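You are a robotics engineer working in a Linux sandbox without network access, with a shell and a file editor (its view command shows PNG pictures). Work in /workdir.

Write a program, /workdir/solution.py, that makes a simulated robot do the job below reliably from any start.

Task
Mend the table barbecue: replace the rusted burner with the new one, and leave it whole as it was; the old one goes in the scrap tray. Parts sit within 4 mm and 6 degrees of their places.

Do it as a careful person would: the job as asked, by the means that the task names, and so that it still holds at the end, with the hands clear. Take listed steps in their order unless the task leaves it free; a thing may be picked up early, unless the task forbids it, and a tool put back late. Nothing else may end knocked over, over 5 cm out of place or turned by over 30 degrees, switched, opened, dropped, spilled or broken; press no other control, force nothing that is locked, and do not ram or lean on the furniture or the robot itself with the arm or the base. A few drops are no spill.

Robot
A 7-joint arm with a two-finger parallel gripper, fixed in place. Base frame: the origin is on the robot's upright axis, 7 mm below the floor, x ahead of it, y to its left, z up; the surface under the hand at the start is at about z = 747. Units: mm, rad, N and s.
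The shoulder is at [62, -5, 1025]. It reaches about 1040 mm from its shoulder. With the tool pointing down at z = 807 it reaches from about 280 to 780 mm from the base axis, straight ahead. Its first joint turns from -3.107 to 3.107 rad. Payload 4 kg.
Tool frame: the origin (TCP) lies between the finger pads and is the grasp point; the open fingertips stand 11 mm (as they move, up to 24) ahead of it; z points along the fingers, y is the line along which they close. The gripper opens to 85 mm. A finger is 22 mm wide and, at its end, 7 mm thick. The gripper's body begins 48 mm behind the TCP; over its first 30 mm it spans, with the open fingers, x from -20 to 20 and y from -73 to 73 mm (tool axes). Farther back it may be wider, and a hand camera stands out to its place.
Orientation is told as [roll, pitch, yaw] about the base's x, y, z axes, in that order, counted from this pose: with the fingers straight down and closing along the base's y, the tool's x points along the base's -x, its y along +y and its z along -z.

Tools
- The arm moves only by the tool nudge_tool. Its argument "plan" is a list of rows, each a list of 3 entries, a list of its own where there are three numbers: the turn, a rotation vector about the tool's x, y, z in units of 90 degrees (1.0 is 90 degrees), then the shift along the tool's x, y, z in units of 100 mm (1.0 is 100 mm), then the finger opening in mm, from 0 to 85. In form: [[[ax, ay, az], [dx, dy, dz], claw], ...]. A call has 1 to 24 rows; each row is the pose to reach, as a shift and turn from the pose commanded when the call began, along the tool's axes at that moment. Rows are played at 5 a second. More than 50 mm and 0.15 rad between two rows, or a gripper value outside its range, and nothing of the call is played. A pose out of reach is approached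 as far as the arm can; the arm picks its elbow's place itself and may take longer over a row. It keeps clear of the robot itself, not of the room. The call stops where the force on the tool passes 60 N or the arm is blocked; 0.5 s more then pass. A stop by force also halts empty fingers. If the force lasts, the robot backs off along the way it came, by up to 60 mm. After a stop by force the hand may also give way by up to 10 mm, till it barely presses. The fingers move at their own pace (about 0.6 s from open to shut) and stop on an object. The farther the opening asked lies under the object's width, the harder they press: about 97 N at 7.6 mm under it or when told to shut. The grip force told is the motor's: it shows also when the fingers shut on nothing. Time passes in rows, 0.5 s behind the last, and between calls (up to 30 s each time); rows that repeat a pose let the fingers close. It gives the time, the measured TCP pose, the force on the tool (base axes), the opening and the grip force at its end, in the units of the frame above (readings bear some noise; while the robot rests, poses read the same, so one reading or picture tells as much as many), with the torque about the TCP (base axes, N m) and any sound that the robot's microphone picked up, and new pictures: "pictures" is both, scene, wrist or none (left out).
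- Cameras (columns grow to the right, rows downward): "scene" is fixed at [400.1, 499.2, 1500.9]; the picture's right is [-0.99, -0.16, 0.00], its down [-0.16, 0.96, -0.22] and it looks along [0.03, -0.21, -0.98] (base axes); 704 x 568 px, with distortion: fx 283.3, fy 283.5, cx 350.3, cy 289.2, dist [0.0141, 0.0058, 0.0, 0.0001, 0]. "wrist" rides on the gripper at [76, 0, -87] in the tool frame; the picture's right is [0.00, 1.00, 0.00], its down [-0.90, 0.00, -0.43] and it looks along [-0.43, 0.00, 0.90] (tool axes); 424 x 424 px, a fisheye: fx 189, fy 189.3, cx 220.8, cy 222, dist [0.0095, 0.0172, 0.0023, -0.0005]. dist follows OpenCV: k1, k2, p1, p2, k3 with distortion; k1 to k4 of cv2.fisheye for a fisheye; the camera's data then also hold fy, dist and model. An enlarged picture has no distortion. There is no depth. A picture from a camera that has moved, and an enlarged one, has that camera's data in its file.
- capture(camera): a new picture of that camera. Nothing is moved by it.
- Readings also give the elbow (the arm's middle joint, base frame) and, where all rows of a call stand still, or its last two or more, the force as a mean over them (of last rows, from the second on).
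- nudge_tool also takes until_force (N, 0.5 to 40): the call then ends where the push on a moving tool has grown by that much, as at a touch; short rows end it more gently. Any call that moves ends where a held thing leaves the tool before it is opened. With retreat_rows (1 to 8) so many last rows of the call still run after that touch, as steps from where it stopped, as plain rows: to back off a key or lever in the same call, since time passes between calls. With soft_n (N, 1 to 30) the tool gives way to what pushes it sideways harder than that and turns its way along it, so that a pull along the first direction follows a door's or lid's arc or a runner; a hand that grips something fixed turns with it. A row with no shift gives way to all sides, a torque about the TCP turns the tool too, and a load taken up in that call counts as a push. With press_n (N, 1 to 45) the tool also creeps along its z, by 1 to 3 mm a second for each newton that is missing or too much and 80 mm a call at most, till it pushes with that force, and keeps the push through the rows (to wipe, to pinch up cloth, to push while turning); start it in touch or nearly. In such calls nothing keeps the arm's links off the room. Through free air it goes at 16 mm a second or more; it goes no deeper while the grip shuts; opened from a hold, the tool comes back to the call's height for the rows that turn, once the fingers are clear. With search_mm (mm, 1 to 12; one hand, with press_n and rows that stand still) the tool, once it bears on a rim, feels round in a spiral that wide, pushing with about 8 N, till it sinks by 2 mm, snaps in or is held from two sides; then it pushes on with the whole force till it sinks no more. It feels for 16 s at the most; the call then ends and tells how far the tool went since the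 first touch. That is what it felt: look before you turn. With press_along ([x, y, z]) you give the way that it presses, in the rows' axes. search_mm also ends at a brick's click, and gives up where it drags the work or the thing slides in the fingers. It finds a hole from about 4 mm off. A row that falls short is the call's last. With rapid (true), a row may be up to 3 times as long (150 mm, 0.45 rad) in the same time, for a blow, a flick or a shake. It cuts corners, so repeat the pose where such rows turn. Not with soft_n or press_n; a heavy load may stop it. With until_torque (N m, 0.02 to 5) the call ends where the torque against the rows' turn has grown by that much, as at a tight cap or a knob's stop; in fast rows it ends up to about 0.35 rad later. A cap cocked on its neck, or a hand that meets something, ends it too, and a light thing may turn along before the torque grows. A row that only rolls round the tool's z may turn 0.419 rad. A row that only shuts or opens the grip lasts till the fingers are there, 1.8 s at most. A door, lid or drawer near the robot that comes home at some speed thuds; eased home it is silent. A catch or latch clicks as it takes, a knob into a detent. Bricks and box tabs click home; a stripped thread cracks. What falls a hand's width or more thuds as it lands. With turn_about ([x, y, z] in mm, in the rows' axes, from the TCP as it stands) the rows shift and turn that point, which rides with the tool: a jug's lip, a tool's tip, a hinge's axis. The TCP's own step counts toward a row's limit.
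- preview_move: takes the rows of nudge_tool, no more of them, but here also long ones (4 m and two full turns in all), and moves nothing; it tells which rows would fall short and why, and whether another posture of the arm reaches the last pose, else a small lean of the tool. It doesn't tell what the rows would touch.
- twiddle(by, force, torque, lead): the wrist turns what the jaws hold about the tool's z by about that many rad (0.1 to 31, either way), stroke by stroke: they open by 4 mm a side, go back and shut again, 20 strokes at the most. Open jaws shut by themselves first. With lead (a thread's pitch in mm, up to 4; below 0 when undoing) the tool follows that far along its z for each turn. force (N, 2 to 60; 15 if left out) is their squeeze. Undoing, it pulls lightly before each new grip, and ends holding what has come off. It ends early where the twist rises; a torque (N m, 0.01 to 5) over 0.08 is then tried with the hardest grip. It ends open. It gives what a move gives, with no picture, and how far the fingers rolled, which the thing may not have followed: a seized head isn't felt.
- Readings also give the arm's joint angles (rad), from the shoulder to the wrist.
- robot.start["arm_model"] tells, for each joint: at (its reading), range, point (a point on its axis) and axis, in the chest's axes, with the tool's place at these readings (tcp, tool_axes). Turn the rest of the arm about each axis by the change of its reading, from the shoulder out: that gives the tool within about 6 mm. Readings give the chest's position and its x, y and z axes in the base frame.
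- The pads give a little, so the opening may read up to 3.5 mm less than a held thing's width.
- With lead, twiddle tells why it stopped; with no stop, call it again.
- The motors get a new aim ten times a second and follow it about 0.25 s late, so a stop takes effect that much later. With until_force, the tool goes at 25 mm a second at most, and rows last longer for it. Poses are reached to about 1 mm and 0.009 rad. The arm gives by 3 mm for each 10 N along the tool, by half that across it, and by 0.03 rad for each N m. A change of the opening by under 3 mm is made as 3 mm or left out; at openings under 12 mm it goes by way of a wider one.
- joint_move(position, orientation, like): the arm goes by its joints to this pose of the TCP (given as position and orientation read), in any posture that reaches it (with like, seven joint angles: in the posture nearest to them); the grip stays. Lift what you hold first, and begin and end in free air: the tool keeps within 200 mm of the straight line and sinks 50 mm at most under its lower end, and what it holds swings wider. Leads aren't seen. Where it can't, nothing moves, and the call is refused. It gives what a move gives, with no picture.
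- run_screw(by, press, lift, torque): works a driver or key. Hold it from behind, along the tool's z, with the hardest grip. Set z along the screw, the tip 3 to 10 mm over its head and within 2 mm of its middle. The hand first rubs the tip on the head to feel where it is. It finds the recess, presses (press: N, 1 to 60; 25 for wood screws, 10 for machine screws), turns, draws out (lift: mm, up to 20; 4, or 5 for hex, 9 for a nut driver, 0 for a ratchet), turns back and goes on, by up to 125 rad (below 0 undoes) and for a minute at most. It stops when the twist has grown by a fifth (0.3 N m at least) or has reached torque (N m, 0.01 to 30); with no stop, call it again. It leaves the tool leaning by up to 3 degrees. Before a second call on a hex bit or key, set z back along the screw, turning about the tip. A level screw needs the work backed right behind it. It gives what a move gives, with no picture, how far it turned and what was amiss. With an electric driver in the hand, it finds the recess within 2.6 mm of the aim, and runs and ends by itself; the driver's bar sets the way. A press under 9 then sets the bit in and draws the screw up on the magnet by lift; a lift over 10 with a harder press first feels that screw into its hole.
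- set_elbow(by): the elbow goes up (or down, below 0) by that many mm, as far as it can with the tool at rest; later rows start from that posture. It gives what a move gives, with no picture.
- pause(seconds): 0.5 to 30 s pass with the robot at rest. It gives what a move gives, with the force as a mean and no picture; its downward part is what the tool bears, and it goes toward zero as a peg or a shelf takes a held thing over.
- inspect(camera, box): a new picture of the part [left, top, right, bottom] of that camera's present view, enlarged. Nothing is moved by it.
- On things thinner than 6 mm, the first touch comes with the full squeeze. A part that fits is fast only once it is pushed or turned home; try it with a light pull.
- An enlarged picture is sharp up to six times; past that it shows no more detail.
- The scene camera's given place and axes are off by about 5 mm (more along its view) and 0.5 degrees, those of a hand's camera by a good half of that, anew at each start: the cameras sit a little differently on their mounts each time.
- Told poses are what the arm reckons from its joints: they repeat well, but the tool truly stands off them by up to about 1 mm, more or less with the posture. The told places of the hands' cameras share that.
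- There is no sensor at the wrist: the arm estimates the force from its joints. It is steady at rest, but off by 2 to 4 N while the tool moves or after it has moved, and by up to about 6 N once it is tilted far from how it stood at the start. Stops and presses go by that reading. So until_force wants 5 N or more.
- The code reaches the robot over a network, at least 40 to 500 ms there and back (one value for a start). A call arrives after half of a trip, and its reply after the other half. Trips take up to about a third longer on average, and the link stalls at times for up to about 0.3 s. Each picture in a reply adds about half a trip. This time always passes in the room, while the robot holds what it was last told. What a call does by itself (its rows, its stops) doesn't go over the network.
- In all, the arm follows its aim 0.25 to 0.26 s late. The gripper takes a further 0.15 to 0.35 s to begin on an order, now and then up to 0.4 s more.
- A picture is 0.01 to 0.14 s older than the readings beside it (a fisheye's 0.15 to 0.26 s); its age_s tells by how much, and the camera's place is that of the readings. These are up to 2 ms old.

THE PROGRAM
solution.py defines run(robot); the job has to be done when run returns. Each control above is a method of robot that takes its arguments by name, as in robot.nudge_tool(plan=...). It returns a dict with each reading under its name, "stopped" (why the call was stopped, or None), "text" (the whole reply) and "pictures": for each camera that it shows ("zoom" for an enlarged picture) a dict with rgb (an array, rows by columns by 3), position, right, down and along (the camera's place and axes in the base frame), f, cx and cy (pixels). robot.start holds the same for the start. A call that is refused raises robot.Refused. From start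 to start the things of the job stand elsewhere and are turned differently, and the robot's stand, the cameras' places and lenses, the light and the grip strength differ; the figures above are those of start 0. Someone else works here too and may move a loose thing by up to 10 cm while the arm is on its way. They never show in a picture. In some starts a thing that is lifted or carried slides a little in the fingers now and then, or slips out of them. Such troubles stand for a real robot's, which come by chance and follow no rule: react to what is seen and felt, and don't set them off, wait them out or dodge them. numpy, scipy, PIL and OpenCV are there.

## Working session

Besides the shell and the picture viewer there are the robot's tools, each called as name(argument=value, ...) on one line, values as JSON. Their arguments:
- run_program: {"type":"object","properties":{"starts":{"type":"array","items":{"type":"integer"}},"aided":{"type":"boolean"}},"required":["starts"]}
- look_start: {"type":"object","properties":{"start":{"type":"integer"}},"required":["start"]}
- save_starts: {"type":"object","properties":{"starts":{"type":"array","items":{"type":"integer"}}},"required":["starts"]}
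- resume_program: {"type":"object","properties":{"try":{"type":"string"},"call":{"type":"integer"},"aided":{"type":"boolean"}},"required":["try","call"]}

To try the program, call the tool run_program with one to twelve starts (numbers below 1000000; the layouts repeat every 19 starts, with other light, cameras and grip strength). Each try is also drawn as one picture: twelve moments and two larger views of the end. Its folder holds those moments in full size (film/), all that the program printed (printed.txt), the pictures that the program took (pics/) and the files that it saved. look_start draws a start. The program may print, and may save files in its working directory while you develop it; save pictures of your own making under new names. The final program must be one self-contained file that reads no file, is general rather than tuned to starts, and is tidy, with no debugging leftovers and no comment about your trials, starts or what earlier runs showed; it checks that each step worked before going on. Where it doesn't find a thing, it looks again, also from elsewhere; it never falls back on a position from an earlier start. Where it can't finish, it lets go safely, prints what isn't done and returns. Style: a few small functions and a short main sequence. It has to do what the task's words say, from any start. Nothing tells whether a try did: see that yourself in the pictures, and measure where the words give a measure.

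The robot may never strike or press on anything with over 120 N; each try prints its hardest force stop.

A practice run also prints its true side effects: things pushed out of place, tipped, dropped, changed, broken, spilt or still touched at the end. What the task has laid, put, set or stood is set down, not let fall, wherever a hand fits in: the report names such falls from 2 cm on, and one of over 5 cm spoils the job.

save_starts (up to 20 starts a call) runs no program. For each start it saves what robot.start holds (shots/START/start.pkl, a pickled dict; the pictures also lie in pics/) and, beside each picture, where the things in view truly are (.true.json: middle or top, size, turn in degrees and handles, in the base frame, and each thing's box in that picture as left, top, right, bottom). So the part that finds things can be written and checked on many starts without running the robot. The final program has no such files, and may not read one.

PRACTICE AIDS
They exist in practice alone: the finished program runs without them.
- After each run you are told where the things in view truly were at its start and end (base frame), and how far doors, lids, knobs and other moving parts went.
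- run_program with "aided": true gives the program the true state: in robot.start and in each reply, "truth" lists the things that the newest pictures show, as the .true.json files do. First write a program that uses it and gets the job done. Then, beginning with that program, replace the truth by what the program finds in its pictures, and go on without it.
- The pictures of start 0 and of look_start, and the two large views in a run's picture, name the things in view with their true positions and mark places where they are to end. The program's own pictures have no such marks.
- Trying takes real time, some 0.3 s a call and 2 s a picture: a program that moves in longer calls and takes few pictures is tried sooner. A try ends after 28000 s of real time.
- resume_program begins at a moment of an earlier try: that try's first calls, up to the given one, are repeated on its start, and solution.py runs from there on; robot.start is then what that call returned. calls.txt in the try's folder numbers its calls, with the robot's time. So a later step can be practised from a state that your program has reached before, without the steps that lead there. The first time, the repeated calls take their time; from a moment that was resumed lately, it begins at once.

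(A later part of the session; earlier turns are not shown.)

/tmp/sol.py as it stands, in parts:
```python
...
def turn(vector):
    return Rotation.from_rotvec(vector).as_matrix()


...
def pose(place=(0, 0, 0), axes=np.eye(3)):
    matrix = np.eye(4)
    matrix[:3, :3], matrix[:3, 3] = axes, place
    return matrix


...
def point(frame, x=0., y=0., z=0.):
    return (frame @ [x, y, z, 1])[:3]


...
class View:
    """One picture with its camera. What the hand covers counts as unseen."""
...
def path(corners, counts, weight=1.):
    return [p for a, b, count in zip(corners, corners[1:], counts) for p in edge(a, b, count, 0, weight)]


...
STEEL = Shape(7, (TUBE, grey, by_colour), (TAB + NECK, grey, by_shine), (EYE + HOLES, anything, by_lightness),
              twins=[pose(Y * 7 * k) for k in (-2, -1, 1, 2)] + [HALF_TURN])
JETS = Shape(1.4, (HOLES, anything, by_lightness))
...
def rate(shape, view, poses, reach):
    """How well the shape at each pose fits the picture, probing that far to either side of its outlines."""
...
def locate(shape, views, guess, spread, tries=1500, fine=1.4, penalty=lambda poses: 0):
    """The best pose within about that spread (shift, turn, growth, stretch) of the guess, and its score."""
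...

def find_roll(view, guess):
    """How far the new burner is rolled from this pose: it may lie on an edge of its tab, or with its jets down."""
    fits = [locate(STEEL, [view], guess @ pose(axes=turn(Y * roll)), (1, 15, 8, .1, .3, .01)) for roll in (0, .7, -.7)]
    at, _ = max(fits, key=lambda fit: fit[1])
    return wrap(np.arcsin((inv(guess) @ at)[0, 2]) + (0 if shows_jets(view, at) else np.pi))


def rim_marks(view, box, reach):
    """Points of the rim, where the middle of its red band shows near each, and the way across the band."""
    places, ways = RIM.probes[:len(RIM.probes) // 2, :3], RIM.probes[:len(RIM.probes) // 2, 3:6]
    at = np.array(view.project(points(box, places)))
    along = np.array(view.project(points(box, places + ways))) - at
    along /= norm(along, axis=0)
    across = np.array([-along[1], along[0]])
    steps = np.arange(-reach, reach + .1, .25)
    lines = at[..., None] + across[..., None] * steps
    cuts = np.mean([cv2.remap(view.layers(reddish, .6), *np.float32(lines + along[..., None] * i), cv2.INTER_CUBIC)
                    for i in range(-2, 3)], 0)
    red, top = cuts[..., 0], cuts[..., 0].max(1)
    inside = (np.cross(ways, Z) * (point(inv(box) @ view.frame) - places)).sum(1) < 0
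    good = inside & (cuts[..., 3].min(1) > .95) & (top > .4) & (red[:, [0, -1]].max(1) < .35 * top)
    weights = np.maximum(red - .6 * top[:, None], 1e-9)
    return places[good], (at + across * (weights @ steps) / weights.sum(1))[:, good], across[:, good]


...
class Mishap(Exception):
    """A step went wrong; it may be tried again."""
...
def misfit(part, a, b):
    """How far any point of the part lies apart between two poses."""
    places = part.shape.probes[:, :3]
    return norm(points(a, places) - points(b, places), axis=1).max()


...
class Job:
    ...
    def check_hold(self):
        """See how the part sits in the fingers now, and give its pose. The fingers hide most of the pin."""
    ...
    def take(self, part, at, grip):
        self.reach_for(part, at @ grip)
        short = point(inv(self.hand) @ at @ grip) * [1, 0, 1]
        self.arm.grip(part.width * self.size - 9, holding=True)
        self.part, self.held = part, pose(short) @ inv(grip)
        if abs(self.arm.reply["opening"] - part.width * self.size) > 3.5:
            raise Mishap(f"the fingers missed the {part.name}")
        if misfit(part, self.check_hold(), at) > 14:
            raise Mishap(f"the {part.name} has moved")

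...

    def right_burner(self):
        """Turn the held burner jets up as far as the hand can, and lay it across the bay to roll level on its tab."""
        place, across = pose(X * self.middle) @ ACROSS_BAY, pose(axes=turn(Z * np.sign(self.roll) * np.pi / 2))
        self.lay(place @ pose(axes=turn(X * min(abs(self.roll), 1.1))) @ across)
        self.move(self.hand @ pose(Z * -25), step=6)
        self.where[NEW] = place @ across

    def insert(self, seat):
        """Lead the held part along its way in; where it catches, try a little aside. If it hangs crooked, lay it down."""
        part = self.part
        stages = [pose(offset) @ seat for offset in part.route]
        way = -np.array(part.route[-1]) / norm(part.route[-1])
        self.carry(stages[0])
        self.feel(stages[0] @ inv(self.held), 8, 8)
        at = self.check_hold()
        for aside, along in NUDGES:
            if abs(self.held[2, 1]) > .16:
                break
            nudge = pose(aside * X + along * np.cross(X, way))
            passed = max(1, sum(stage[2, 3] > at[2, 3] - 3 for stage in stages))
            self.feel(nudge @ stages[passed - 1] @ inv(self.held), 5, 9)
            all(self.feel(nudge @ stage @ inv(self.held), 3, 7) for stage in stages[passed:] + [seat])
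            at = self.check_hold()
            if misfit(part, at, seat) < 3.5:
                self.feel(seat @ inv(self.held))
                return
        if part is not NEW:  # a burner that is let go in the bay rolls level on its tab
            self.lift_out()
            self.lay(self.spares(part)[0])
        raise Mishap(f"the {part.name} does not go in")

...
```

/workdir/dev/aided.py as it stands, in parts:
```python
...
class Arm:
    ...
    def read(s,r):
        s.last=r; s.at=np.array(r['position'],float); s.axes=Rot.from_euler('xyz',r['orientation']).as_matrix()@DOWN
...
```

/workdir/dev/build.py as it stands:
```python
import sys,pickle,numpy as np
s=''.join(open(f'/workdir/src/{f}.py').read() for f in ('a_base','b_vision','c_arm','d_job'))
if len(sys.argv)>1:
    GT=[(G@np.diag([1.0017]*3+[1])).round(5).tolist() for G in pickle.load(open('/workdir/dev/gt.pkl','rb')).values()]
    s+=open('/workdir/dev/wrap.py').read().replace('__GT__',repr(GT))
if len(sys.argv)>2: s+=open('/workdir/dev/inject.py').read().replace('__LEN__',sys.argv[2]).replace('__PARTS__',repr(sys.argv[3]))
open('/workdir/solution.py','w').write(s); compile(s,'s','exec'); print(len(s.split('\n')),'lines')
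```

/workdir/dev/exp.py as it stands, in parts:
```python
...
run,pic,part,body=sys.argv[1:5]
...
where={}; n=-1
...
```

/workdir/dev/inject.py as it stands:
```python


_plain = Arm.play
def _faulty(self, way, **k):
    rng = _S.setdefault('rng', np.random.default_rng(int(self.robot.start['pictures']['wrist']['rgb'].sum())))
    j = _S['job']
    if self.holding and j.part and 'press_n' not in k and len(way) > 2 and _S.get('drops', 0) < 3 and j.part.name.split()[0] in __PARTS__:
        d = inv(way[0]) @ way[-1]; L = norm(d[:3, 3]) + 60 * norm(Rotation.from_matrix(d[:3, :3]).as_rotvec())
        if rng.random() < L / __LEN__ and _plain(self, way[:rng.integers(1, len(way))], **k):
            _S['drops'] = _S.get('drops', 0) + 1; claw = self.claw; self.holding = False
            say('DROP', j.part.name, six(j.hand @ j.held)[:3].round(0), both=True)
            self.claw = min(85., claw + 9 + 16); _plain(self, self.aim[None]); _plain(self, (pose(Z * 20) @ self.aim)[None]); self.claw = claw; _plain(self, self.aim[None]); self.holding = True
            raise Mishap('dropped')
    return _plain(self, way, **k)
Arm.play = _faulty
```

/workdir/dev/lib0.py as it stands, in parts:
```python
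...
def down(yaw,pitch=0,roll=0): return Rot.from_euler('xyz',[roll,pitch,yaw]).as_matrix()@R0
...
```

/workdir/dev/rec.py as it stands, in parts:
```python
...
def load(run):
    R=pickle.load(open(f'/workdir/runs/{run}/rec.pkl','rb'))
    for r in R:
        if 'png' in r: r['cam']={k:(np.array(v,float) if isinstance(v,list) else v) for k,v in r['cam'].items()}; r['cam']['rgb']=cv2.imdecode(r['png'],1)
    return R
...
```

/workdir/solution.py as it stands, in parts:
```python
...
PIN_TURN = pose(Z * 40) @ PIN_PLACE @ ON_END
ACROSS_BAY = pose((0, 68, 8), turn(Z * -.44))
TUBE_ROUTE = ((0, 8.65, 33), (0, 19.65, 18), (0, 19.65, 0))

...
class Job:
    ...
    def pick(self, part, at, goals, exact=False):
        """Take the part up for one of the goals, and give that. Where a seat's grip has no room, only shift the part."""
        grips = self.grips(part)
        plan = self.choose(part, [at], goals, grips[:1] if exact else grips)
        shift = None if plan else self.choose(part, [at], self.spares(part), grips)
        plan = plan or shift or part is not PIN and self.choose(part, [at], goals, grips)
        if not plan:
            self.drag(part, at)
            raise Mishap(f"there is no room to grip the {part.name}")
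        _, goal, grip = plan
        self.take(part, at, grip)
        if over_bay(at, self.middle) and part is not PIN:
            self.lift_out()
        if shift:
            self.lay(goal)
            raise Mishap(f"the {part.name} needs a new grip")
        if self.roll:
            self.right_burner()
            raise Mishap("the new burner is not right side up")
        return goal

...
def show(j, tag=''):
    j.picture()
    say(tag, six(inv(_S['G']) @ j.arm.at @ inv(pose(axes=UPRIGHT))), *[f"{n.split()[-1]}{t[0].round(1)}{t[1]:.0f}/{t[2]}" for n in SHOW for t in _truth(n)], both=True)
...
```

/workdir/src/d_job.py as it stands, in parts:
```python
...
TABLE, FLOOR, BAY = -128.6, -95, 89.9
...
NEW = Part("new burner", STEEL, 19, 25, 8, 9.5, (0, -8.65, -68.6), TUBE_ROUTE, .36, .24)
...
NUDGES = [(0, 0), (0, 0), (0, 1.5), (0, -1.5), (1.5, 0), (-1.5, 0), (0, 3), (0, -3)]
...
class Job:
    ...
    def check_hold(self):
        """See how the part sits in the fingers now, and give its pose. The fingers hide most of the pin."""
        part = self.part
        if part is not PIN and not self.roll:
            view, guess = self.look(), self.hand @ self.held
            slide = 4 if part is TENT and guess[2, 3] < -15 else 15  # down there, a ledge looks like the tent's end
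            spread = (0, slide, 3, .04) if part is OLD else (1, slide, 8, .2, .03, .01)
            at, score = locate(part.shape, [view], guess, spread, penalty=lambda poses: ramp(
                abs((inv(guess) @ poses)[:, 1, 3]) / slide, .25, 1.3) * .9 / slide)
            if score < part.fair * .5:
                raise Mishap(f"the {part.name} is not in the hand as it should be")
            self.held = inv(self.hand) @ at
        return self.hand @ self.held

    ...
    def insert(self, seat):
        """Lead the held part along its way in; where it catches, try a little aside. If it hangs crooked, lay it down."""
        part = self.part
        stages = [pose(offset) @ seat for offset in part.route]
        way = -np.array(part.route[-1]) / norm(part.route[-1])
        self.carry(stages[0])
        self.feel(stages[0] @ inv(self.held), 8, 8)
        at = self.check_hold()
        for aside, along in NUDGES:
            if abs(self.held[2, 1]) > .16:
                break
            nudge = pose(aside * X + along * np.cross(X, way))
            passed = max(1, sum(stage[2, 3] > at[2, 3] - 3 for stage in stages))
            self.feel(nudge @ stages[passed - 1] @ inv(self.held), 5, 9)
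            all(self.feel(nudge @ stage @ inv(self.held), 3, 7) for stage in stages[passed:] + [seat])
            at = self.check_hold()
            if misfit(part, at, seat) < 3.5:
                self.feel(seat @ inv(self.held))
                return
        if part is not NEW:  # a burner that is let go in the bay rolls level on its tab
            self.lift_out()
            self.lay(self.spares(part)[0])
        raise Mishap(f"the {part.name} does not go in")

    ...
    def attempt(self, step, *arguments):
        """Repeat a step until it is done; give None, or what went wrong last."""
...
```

```bash
cd /workdir && sed -n 21,75p runs/051_start112/log.txt | cut -c1-190; python3 dev/Q.py "051_start112:3,4" 2 1.6
```

```text
 367.6     STEEL [2] 1500 0.27 [ 298.    -4.  -122.5    0.    -9.8  178.1] ERR [ 2.  -3.  -3.2] true yaw -1.3 tilt 139 0.2s
 367.6     STEEL [2] 1500 0.29 [ 298.1   -0.6 -119.9  -55.5   -2.4  168.7] ERR [ 2.1  0.5 -0.5] true yaw -1.3 tilt 139 0.1s
 367.6     STEEL [2] 1500 0.32 [ 298.1   -0.4 -120.6   61.1   -2.2  167.2] ERR [ 2.1  0.7 -1.3] true yaw -1.3 tilt 139 0.1s
 373.9   > [208.8  23.2  45.1  27.7   7.  -77.6] F [-2.  1. -1.] M [-0.1 -0.2 -0.4] o 19.6 g76   
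 379.5   > [ 83.5  55.3  45.   35.3 -55.9  58. ] F [-3.  2. -1.] M [-0.2 -0.1 -0.7] o 19.6 g77   
 381.0   > [ 83.7  55.5  25.5  35.6 -55.8  57.5] F [-3.  0. -0.] M [ 0.1 -0.  -0.6] o 19.6 g77  until_force=8  
 382.4   > [ 83.1  55.8  24.4  36.2 -55.4  57.4] F [-4.  1.  2.] M [ 0.2 -0.  -0.8] o 19.6 g76 STOP until_force=5  
 383.3   > [ 83.6  55.4  24.9  35.9 -55.8  57.5] F [-4.  2.  4.] M [ 0.1  0.1 -0.8] o 19.6 g76   
 384.9   > [ 83.5  54.9  24.2  35.5 -55.9  57.7] F [-2.  1.  2.] M [-0.2 -0.2 -0.6] o 25.6    
 386.2   > [ 76.6  41.4  32.5  36.  -55.7  57.4] F [-3. -1. -0.] M [ 0.2 -0.3 -0.6] o 25.2    
 386.2 released
 387.9   > [ 67.2  21.3  43.9  36.1 -55.7  57.5] F [-3.  1.  1.] M [-0.3 -0.3 -0.7] o 25.2    
 387.9 MISHAP fit new burner : the new burner is not right side up
 389.5 STEP fit new burner 2
 391.2   > [ 67.4  21.3 129.7  36.  -55.6  57.5] F [-3.  1.  2.] M [-0.2 -0.2 -0.8] o 25.2    
 397.3   > [165.1  -4.8 130.2  -0.2  -0.1   0. ] F [-3. -3.  1.] M [ 0.5 -0.4 -0.3] o 25.2    
 397.3   swing [-0.22, 0.32, 0.01, 1.64, -0.0, 1.18, 0.14] like [-0.23, 0.32, -0.0, 1.65, -0.0, 1.18, 0.13]
 399.0   > [164.9  -4.1  94.6   0.1   0.2   0. ] F [-2.  0.  1.] M [-0.  -0.2 -0.1] o 25.2    
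 400.5   > [164.9  -4.2  94.8   0.1   0.2   0. ] F [-2.  1.  2.] M [-0.  -0.2 -0.1] o 85.2    
 402.7   > [95.  -4.5 94.6  0.1 -0.  -0.1] F [-1.  0.  0.] M [ 0.2 -0.1 -0. ] o 85.2    
 402.7     STEEL [3, 4] 3000 0.16 [87.8 54.8 10.4  0.8  0.5 64.7] ERR [ -1.4 -10.1  -3.1] true yaw -179.3 tilt 91 0.4s
 402.7     STEEL [3, 4] 20000 0.20 [ 66.6 120.6   5.6  -0.8  -0.9  91.3] ERR [-22.6  55.8  -7.9] true yaw -179.3 tilt 91 0.7s
 402.7     STEEL [3, 4] 30000 0.23 [ 51.  119.9   8.3   0.3   0.4  91.7] ERR [-38.2  55.   -5.2] true yaw -179.3 tilt 91 1.1s
 402.7     STEEL [3, 4] 20000 0.21 [ 42.4 112.7  29.7   1.5   1.8  91.9] ERR [-46.8  47.9  16.2] true yaw -179.3 tilt 91 0.7s
 408.0   > [165.9  39.4  61.2   0.    0.3  -0.2] F [-3. -2.  0.] M [ 0.4 -0.3 -0.2] o 85.2    
 410.2   > [94.1 39.2 62.7  0.2 -0.1 -0. ] F [-1. -1.  1.] M [ 0.3 -0.2 -0.2] o 85.2    
 410.2     STEEL [5, 6] 3000 0.07 [125.6  86.  -83.8   1.5   0.8  69. ] ERR [ 36.4  21.1 -97.3] true yaw -179.3 tilt 91 0.4s
 410.2     STEEL [5, 6] 20000 0.10 [181.7  50.1 -84.2   0.8   0.5  64.4] ERR [ 92.5 -14.8 -97.7] true yaw -179.3 tilt 91 0.7s
 410.2     STEEL [5, 6] 30000 0.11 [ 73.3  37.9 -85.7   0.    0.1  14.1] ERR [-15.8 -27.  -99.2] true yaw -179.3 tilt 91 0.9s
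 410.2     STEEL [5, 6] 20000 0.13 [128.1  29.5 -68.7  10.5   3.1  32.6] ERR [ 38.9 -35.3 -82.3] true yaw -179.3 tilt 91 0.7s
 415.8   > [295.1   2.1  62.3   0.2   0.2  -0. ] F [-1.  0.  1.] M [ 0.  -0.1 -0.3] o 85.2    
 418.0   > [224.7   0.   62.2   0.2  -0.1   0.3] F [-2.  0.  2.] M [ 0.  -0.2 -0.2] o 85.2    
 418.0     STEEL [7, 8] 3000 0.04 [ 227.   115.  -118.9    0.1    0.2   58.4] ERR [ 137.8   50.2 -132.4] true yaw -179.3 tilt 91 0.4s
 418.0     STEEL [7, 8] 20000 0.09 [ 158.9  147.  -118.8    0.2    0.2   78.5] ERR [  69.7   82.2 -132.3] true yaw -179.3 tilt 91 0.7s
 418.0     STEEL [7, 8] 30000 0.16 [ 256.1  230.2 -118.5    0.3   -0.2  -88.5] ERR [ 166.9  165.3 -132. ] true yaw -179.3 tilt 91 1.0s
 418.0     STEEL [7, 8] 20000 0.11 [174.1 146.  -99.8   6.1   5.4  83.5] ERR [  85.    81.2 -113.3] true yaw -179.3 tilt 91 0.7s
 418.0     STEEL [7, 8] 1500 0.16 [ 256.4  230.4 -119.1    0.     0.   -88.3] ERR [ 167.2  165.6 -132.6] true yaw -179.3 tilt 91 0.2s
 424.4   > [-124.1    5.7   94.2   -0.1   -0.4   -0.1] F [-1. -0.  2.] M [ 0.2 -0.  -0.2] o 85.2    
 426.8   > [-52.3   5.6  95.1  -0.1  -0.    0. ] F [-2.  0.  1.] M [ 0.1 -0.3 -0.2] o 85.2    
 426.8     STEEL [9, 10] 3000 0.18 [-36.8  66.8   4.4   0.9   0.5  62.4] ERR [47.  75.2 73.2] true yaw 0.7 tilt 0 0.4s
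 426.8     STEEL [9, 10] 20000 0.25 [-48.5 121.6   2.3   0.3   0.3  91.8] ERR [-137.7   56.8  -11.2] true yaw -179.3 tilt 91 0.7s
 426.8     STEEL [9, 10] 30000 0.25 [-48.5 121.6   2.3   0.3   0.3  91.8] ERR [-137.7   56.8  -11.2] true yaw -179.3 tilt 91 1.0s
 426.8     STEEL [9, 10] 20000 0.26 [-52.8 119.2  12.4  -5.1  -5.5  90.2] ERR [-142.    54.4   -1.1] true yaw -179.3 tilt 91 0.7s
 426.8     STEEL [9, 10] 1500 0.24 [-49.4 122.1   1.    0.    0.   91.9] ERR [-138.6   57.2  -12.5] true yaw -179.3 tilt 91 0.2s
 431.3   > [-52.8   6.  129.7  -0.    0.1   0.1] F [-1.  0.  1.] M [ 0.1 -0.1 -0.2] o 85.2    
 437.1   > [-49.1 121.6 129.7  -0.2   0.2  91.9] F [-3. -2. -0.] M [ 0.4 -0.3 -0.3] o 85.2    
 437.1   swing [0.17, 0.66, -0.02, 1.08, 0.01, 1.4, 1.33] like [0.18, 0.66, -0.0, 1.08, -0.0, 1.4, 1.33]
 439.0   > [-49.5 123.4  62.    0.    0.   91.8] F [-2. -1.  1.] M [ 0.4 -0.2 -0.2] o 85.2    
 440.4   > [-49.6 123.2  61.9   0.    0.   91.8] F [-2. -1.  1.] M [ 0.4 -0.2 -0.2] o 25.6    
 442.2   > [-49.4 122.4  35.7   0.    0.   91.8] F [-1. -1.  0.] M [ 0.2 -0.1 -0.2] o 25.6   until_force=10  
 444.1   > [-49.4 122.6  28.   -0.1   0.1  91.8] F [ 0. -1.  1.] M [ 0.2  0.  -0.2] o 25.6  STOP until_force=6  
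 444.1 MISHAP fit new burner : something is in the way to the new burner
 445.7 STEP fit new burner 3
 447.4   > [-48.8 121.3 130.3   0.3  -0.1  91.8] F [-3. -1.  1.] M [ 0.3 -0.5 -0.2] o 25.6    
 453.4   > [-125.5   58.   129.8    0.1    0.1    0.1] F [-3. -1.  1.] M [ 0.2 -0.6 -0.2] o 25.6    
```

View /workdir/pics/a.png

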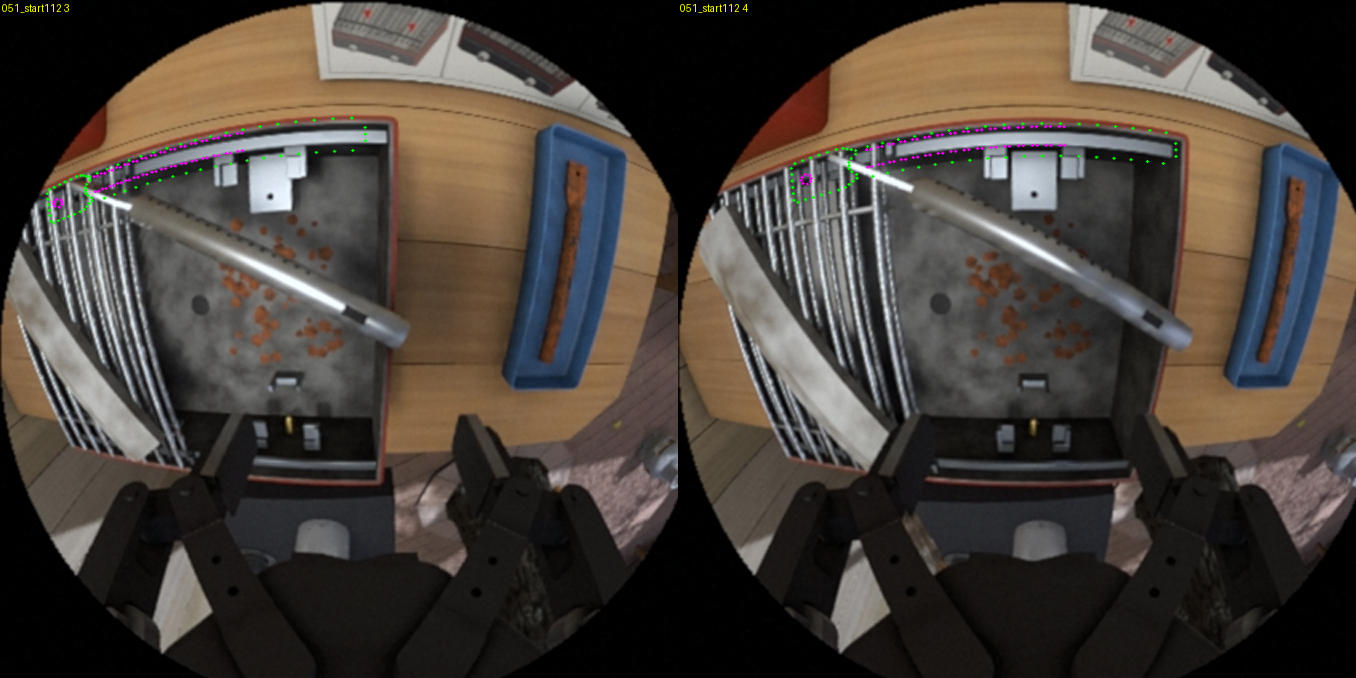

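```bash
cd /workdir && cat > /tmp/e.py <<'E'
import sys; sys.path.insert(0,'/workdir/dev'); from ed import *
sub(D,'ACROSS_BAY = pose((0, 68, 8), turn(Z * -.44))\n','',
'''        if self.roll:
            self.right_burner()
            raise Mishap("the new burner is not right side up")
''','',
'''        if misfit(part, self.check_hold(), at) > 14:''','''        if self.roll is None:
            raise Mishap("the new burner's jets do not show on top")
        if misfit(part, self.check_hold(), at) > 14:''')
s=open(D).read(); i=s.index('    def right_burner'); j=s.index('    def insert(')
open(D,'w').write(s[:i]+s[j:])
s=open(B).read(); i=s.index('def find_roll'); j=s.index('def rim_marks')
s=s[:i]+'''def find_roll(view, guess):
    """How far the new burner is rolled from this pose, as it may lie on an edge of its tab; None if no jets show."""
    for roll, spread in (0, .03), (.7, .3), (-.7, .3):
        at, _ = locate(STEEL, [view], guess @ pose(axes=turn(Y * roll)), (1, 15, 8, .2, spread, .01))
        if rate(JETS, view, at[None], JETS.coarse)[0] > .09:
            return roll
    return None


'''+s[j:]
open(B,'w').write(s)
E
python3 /tmp/e.py; python3 dev/build.py; cp solution.py /tmp/sol.py; cat > dev/roll.py <<'E'
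import sys,glob,os; sys.path.insert(0,'/tmp'); sys.path.insert(0,'/workdir/dev')
from sol import *
from rec import load
out=[]
for d in sorted(glob.glob('/workdir/runs/0*')):
    run=os.path.basename(d)
    if int(run[:3])<int(sys.argv[1]) or not os.path.exists(d+'/rec.pkl'): continue
    try: R=load(run)
    except Exception: continue
    P=[r for r in R if r.get('kind')=='pic']; prev=None; seen=set()
    for r in R:
        if r.get('kind')!='locate' or r['shape']!='STEEL': continue
        if len(r['views'])==1 and prev==2 and r['views'][0] not in seen:
            p=P[r['views'][0]]; seen.add(r['views'][0])
            v=View(p['cam'],p['white'],p['mount'],p['opening'],p['hand']); v.frame=r['frames'][0]
            qs=[]
            for roll,spread in (0,.03),(.7,.3),(-.7,.3):
                at,_=locate(STEEL,[v],r['guess']@pose(axes=turn(Y*roll)),(1,15,8,.2,spread,.01)); qs.append(round(float(rate(JETS,v,at[None],1.4)[0]),2))
                if qs[0]>.15: break
            t=min(r['true'],key=lambda t:norm(t[0]-point(r['guess']))) if r['true'] else None
            out.append((qs,run,r['views'][0],point(r['guess']).round(0),None if t is None else ((t[0]-point(r['guess'])).round(0),t[2])))
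        prev=len(r['views'])
out.sort(key=lambda o:o[0][0]); print(len(out),np.percentile([o[0][0] for o in out],[25,50,75]))
last=None
for o in out[:48]:
    if o[1][4:] in('start112','start114') and o[1]==last: continue
    last=o[1]; print(*o)
E
python3 dev/roll.py 30
```

```text
1077 lines
134 [0.1725 0.4    0.51  ]
[-0.01, 0.06, 0.05] 048_start112 28 [ 278.   -2. -119.] (array([-1., -1., -0.]), 138)
[-0.0, 0.05, 0.05] 047_start112 33 [ 296.    1. -119.] (array([-0., -1., -0.]), 138)
[0.0, 0.32, 0.34] 047_start114 34 [ 271.   -1. -119.] (array([-1., -0., -0.]), 43)
[-0.0, 0.06, 0.05] 048_start112 5 [ 278.    1. -119.] (array([-0., -1., -0.]), 139)
[0.0, 0.04, 0.04] 051_start112 2 [ 296.    1. -119.] (array([-0., -2., -1.]), 139)
[0.01, 0.19, 0.16] 037_start74 16 [ 219.   35. -119.] (array([-2., -0., -0.]), 41)
[0.01, 0.05, 0.03] 047_start112 47 [ 92.   8. -62.] (array([-0.,  1., -7.]), 180)
[0.01, 0.37, 0.04] 047_start114 27 [ 221.   30. -119.] (array([-1., -1.,  0.]), 41)
[0.01, 0.05, 0.03] 048_start112 2 [ 297.    1. -119.] (array([-1., -1., -0.]), 138)
[0.01, 0.05, 0.04] 050_start112 2 [ 296.    1. -119.] (array([-0., -1., -0.]), 139)
[0.13, 0.14, -0.0] 047_start112 27 [ 226.   42. -119.] (array([-1., -1., -0.]), 0)
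[0.14, 0.07, 0.0] 039_start93 30 [ 228.   41. -119.] (array([-3.,  0., -0.]), 0)
[0.16] 034_start71 30 [ 234.  -45. -119.] (array([-1., -1., -1.]), 0)
[0.16] 034_start74 26 [ 227.   40. -119.] (array([-2.,  1., -0.]), 0)
[0.16] 047_start106 31 [ 228.   41. -119.] (array([-2.,  1., -1.]), 0)
[0.17] 034_start71 27 [ 230.  -65. -119.] (array([-1., -1., -1.]), 0)
[0.18] 037_start74 25 [ 263.    5. -119.] (array([-1., -1.,  1.]), 45)
[0.19] 046_start103 24 [ 250.  -50. -119.] (array([-1., -0., -1.]), 0)
[0.22] 039_start86 25 [ 243.  -27. -119.] (array([-0., -0.,  0.]), 0)
[0.23] 034_start67 26 [ 244.  -27. -119.] (array([-1.,  0.,  0.]), 1)
[0.23] 046_start102 26 [ 221.   61. -119.] (array([-3., -2.,  0.]), 0)
[0.26] 039_start90 27 [ 229.  -65. -119.] (array([-0., -0.,  0.]), 0)
[0.27] 038_start84 25 [ 248.  -50. -118.] (array([-0., -0., -1.]), 1)
[0.27] 047_start109 27 [ 231.  -66. -119.] (array([-3., -0., -1.]), 0)
[0.29] 033_start65 25 [ 248.  -50. -119.] (array([ 0., -0., -1.]), 0)
[0.29] 046_start105 25 [ 243.  -26. -119.] (array([-1., -1., -0.]), 0)
[0.32] 034_start72 27 [ 223.    5. -119.] (array([-1., -1.,  0.]), 0)
[0.32] 040_start95 24 [ 218.   33. -119.] (array([-0., -1.,  0.]), 0)
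[0.33] 038_start76 33 [ 217.   31. -119.] (array([ 0., -1., -0.]), 0)
[0.33] 038_start83 27 [ 220.   61. -119.] (array([-1., -1., -0.]), 0)
```

```bash
cd /workdir && cat > /tmp/e.py <<'E'
import sys; sys.path.insert(0,'/workdir/dev'); from ed import *
sub(D,'''        if self.roll is None:
            raise Mishap("the new burner's jets do not show on top")
''','',
'''        part = self.part
        stages = [''','''        part = self.part
        if self.roll > np.pi / 2:
            raise Mishap(f"the {part.name} lies with its jets down")
        stages = [''',
'for aside, along in NUDGES:','for aside, along in NUDGES[:1] if self.roll else NUDGES:')
sub(B,'''as it may lie on an edge of its tab; None if no jets show."""''','''for it may lie on an edge of its tab, or jets down."""''',
'''            return roll
    return None''','''            return roll
    return np.pi''')
E
python3 /tmp/e.py; cat > /tmp/body.py <<'E'
j.where[NEW]=pose((220,30,TABLE+9.5))
j.attempt(j.fit, NEW)
E
python3 dev/exp.py 047_start114 25 None /tmp/body.py
```

```text
1161 lines
```

resume_program(try="047_start114", call=127, aided=true)

```text
start 114: the program ran to its end; ended at 379 s after 79 calls; force stops 0; side effects: none; picture: runs/052_start114/film.png
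truly, at the start (base frame, mm): burner middle [415.0, 409.0, 756.0], turned -42.0 degrees; flame tent middle [196.0, 589.0, 833.0], turned -45.0 degrees; flame tent middle [312.0, 473.0, 833.0], turned -45.0 degrees; wire grate middle [196.0, 589.0, 851.0], turned -45.0 degrees; wire grate middle [312.0, 473.0, 851.0], turned -45.0 degrees; scrap top [517.0, 252.0, 751.0], turned -33.0 degrees; second barbecue dial middle [209.0, 370.0, 803.0], turned to 0.0 degrees (shut 0.0, open 90.0); scrap tray middle [517.0, 252.0, 764.0], turned -33.0 degrees; table barbecue middle [250.0, 527.0, 806.0], turned -45.0 degrees; first barbecue dial middle [93.0, 486.0, 803.0], turned to 0.0 degrees (shut 0.0, open 90.0)
truly, at the end (base frame, mm): burner middle [306.0, 467.0, 802.0], turned -45.0 degrees; flame tent middle [196.0, 589.0, 833.0], turned -45.0 degrees; flame tent middle [192.0, 588.0, 879.0], turned -13.0 degrees; wire grate middle [196.0, 589.0, 851.0], turned -45.0 degrees; wire grate middle [197.0, 589.0, 863.0], turned -45.0 degrees; burner pin middle [-7.0, 668.0, 753.0], turned 135.0 degrees; rusted burner middle [518.0, 252.0, 760.0], turned -33.0 degrees; scrap top [517.0, 252.0, 751.0], turned -33.0 degrees; table barbecue middle [250.0, 527.0, 806.0], turned -45.0 degrees; scrap tray middle [517.0, 252.0, 764.0], turned -33.0 degrees; leaflet middle [689.0, 586.0, 876.0], turned -46.0 degrees
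truly, parts that move: second barbecue dial turns from 0 (shut) to 90 (open) degrees: 0 at the start, 0 to 0 on the way, 0 at the end; first barbecue dial turns from 0 (shut) to 90 (open) degrees: 0 at the start, 0 to 0 on the way, 0 at the end
278 MISHAP fit new burner : the new burner needs a new grip
314 MISHAP fit new burner : the new burner does not go in
373 fit new burner x 4
378 END grate[-89   1  -2]0/0 tent[-92  -4  15]32/0 burner[ 89  -9 -69]0/0 burner[ 419  -11 -115]12/0 tray[ 418  -12 -110]12/0
```

```bash
cd /workdir && python3 dev/build.py
```

```text
1077 lines
```

run_program(starts=[118,119])

```text
start 118: the program ran to its end; ended at 441 s after 233 calls; force stops 0; side effects: none; picture: runs/053_start118/film.png
truly, at the start (base frame, mm): burner middle [550.0, 337.0, 755.0], turned 136.0 degrees; flame tent middle [281.0, 566.0, 835.0], turned -45.0 degrees; flame tent middle [401.0, 445.0, 835.0], turned -45.0 degrees; wire grate middle [281.0, 566.0, 854.0], turned -45.0 degrees; wire grate middle [401.0, 445.0, 854.0], turned -45.0 degrees; scrap top [622.0, 216.0, 750.0], turned -26.0 degrees; first barbecue dial middle [174.0, 459.0, 805.0], turned to 0.0 degrees (shut 0.0, open 90.0); second barbecue dial middle [295.0, 339.0, 805.0], turned to 0.0 degrees (shut 0.0, open 90.0); table barbecue middle [337.0, 501.0, 808.0], turned -45.0 degrees
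truly, at the end (base frame, mm): flame tent middle [281.0, 566.0, 835.0], turned -45.0 degrees; flame tent middle [403.0, 446.0, 835.0], turned -45.0 degrees; wire grate middle [281.0, 566.0, 854.0], turned -45.0 degrees; wire grate middle [401.0, 445.0, 854.0], turned -45.0 degrees; rusted burner middle [624.0, 217.0, 759.0], turned -25.0 degrees; scrap top [622.0, 216.0, 750.0], turned -26.0 degrees; table barbecue middle [337.0, 501.0, 808.0], turned -45.0 degrees; scrap tray middle [622.0, 216.0, 764.0], turned -26.0 degrees
truly, parts that move: first barbecue dial turns from 0 (shut) to 90 (open) degrees: 0 at the start, 0 to 0 on the way, 0 at the end; second barbecue dial turns from 0 (shut) to 90 (open) degrees: 0 at the start, 0 to 0 on the way, 0 at the end

start 119: the program ran to its end; ended at 535 s after 280 calls; force stops 0; side effects: none; picture: runs/053_start119/film.png
truly, at the start (base frame, mm): burner middle [366.0, 325.0, 759.0], turned -56.0 degrees; flame tent middle [163.0, 611.0, 843.0], turned -52.0 degrees; flame tent middle [274.0, 472.0, 843.0], turned -52.0 degrees; wire grate middle [163.0, 611.0, 862.0], turned -52.0 degrees; wire grate middle [274.0, 472.0, 862.0], turned -52.0 degrees; scrap top [495.0, 244.0, 754.0], turned -42.0 degrees; first barbecue dial middle [40.0, 514.0, 811.0], turned to 0.0 degrees (shut 0.0, open 90.0); second barbecue dial middle [151.0, 374.0, 811.0], turned to 0.0 degrees (shut 0.0, open 90.0); table barbecue middle [214.0, 538.0, 814.0], turned -52.0 degrees
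truly, at the end (base frame, mm): flame tent middle [163.0, 610.0, 843.0], turned -52.0 degrees; flame tent middle [273.0, 469.0, 843.0], turned -53.0 degrees; wire grate middle [163.0, 610.0, 862.0], turned -52.0 degrees; wire grate middle [273.0, 470.0, 862.0], turned -52.0 degrees; rusted burner middle [499.0, 246.0, 763.0], turned -42.0 degrees; scrap top [495.0, 244.0, 754.0], turned -42.0 degrees; table barbecue middle [213.0, 536.0, 814.0], turned -52.0 degrees; scrap tray middle [495.0, 244.0, 768.0], turned -42.0 degrees
truly, parts that move: first barbecue dial turns from 0 (shut) to 90 (open) degrees: 0 at the start, 0 to 0 on the way, 0 at the end; second barbecue dial turns from 0 (shut) to 90 (open) degrees: 0 at the start, 0 to 0 on the way, 0 at the end
```

```bash
cd /workdir && cp solution.py dev/solution_v053.py && python3 dev/build.py dev
```

```text
1161 lines
```

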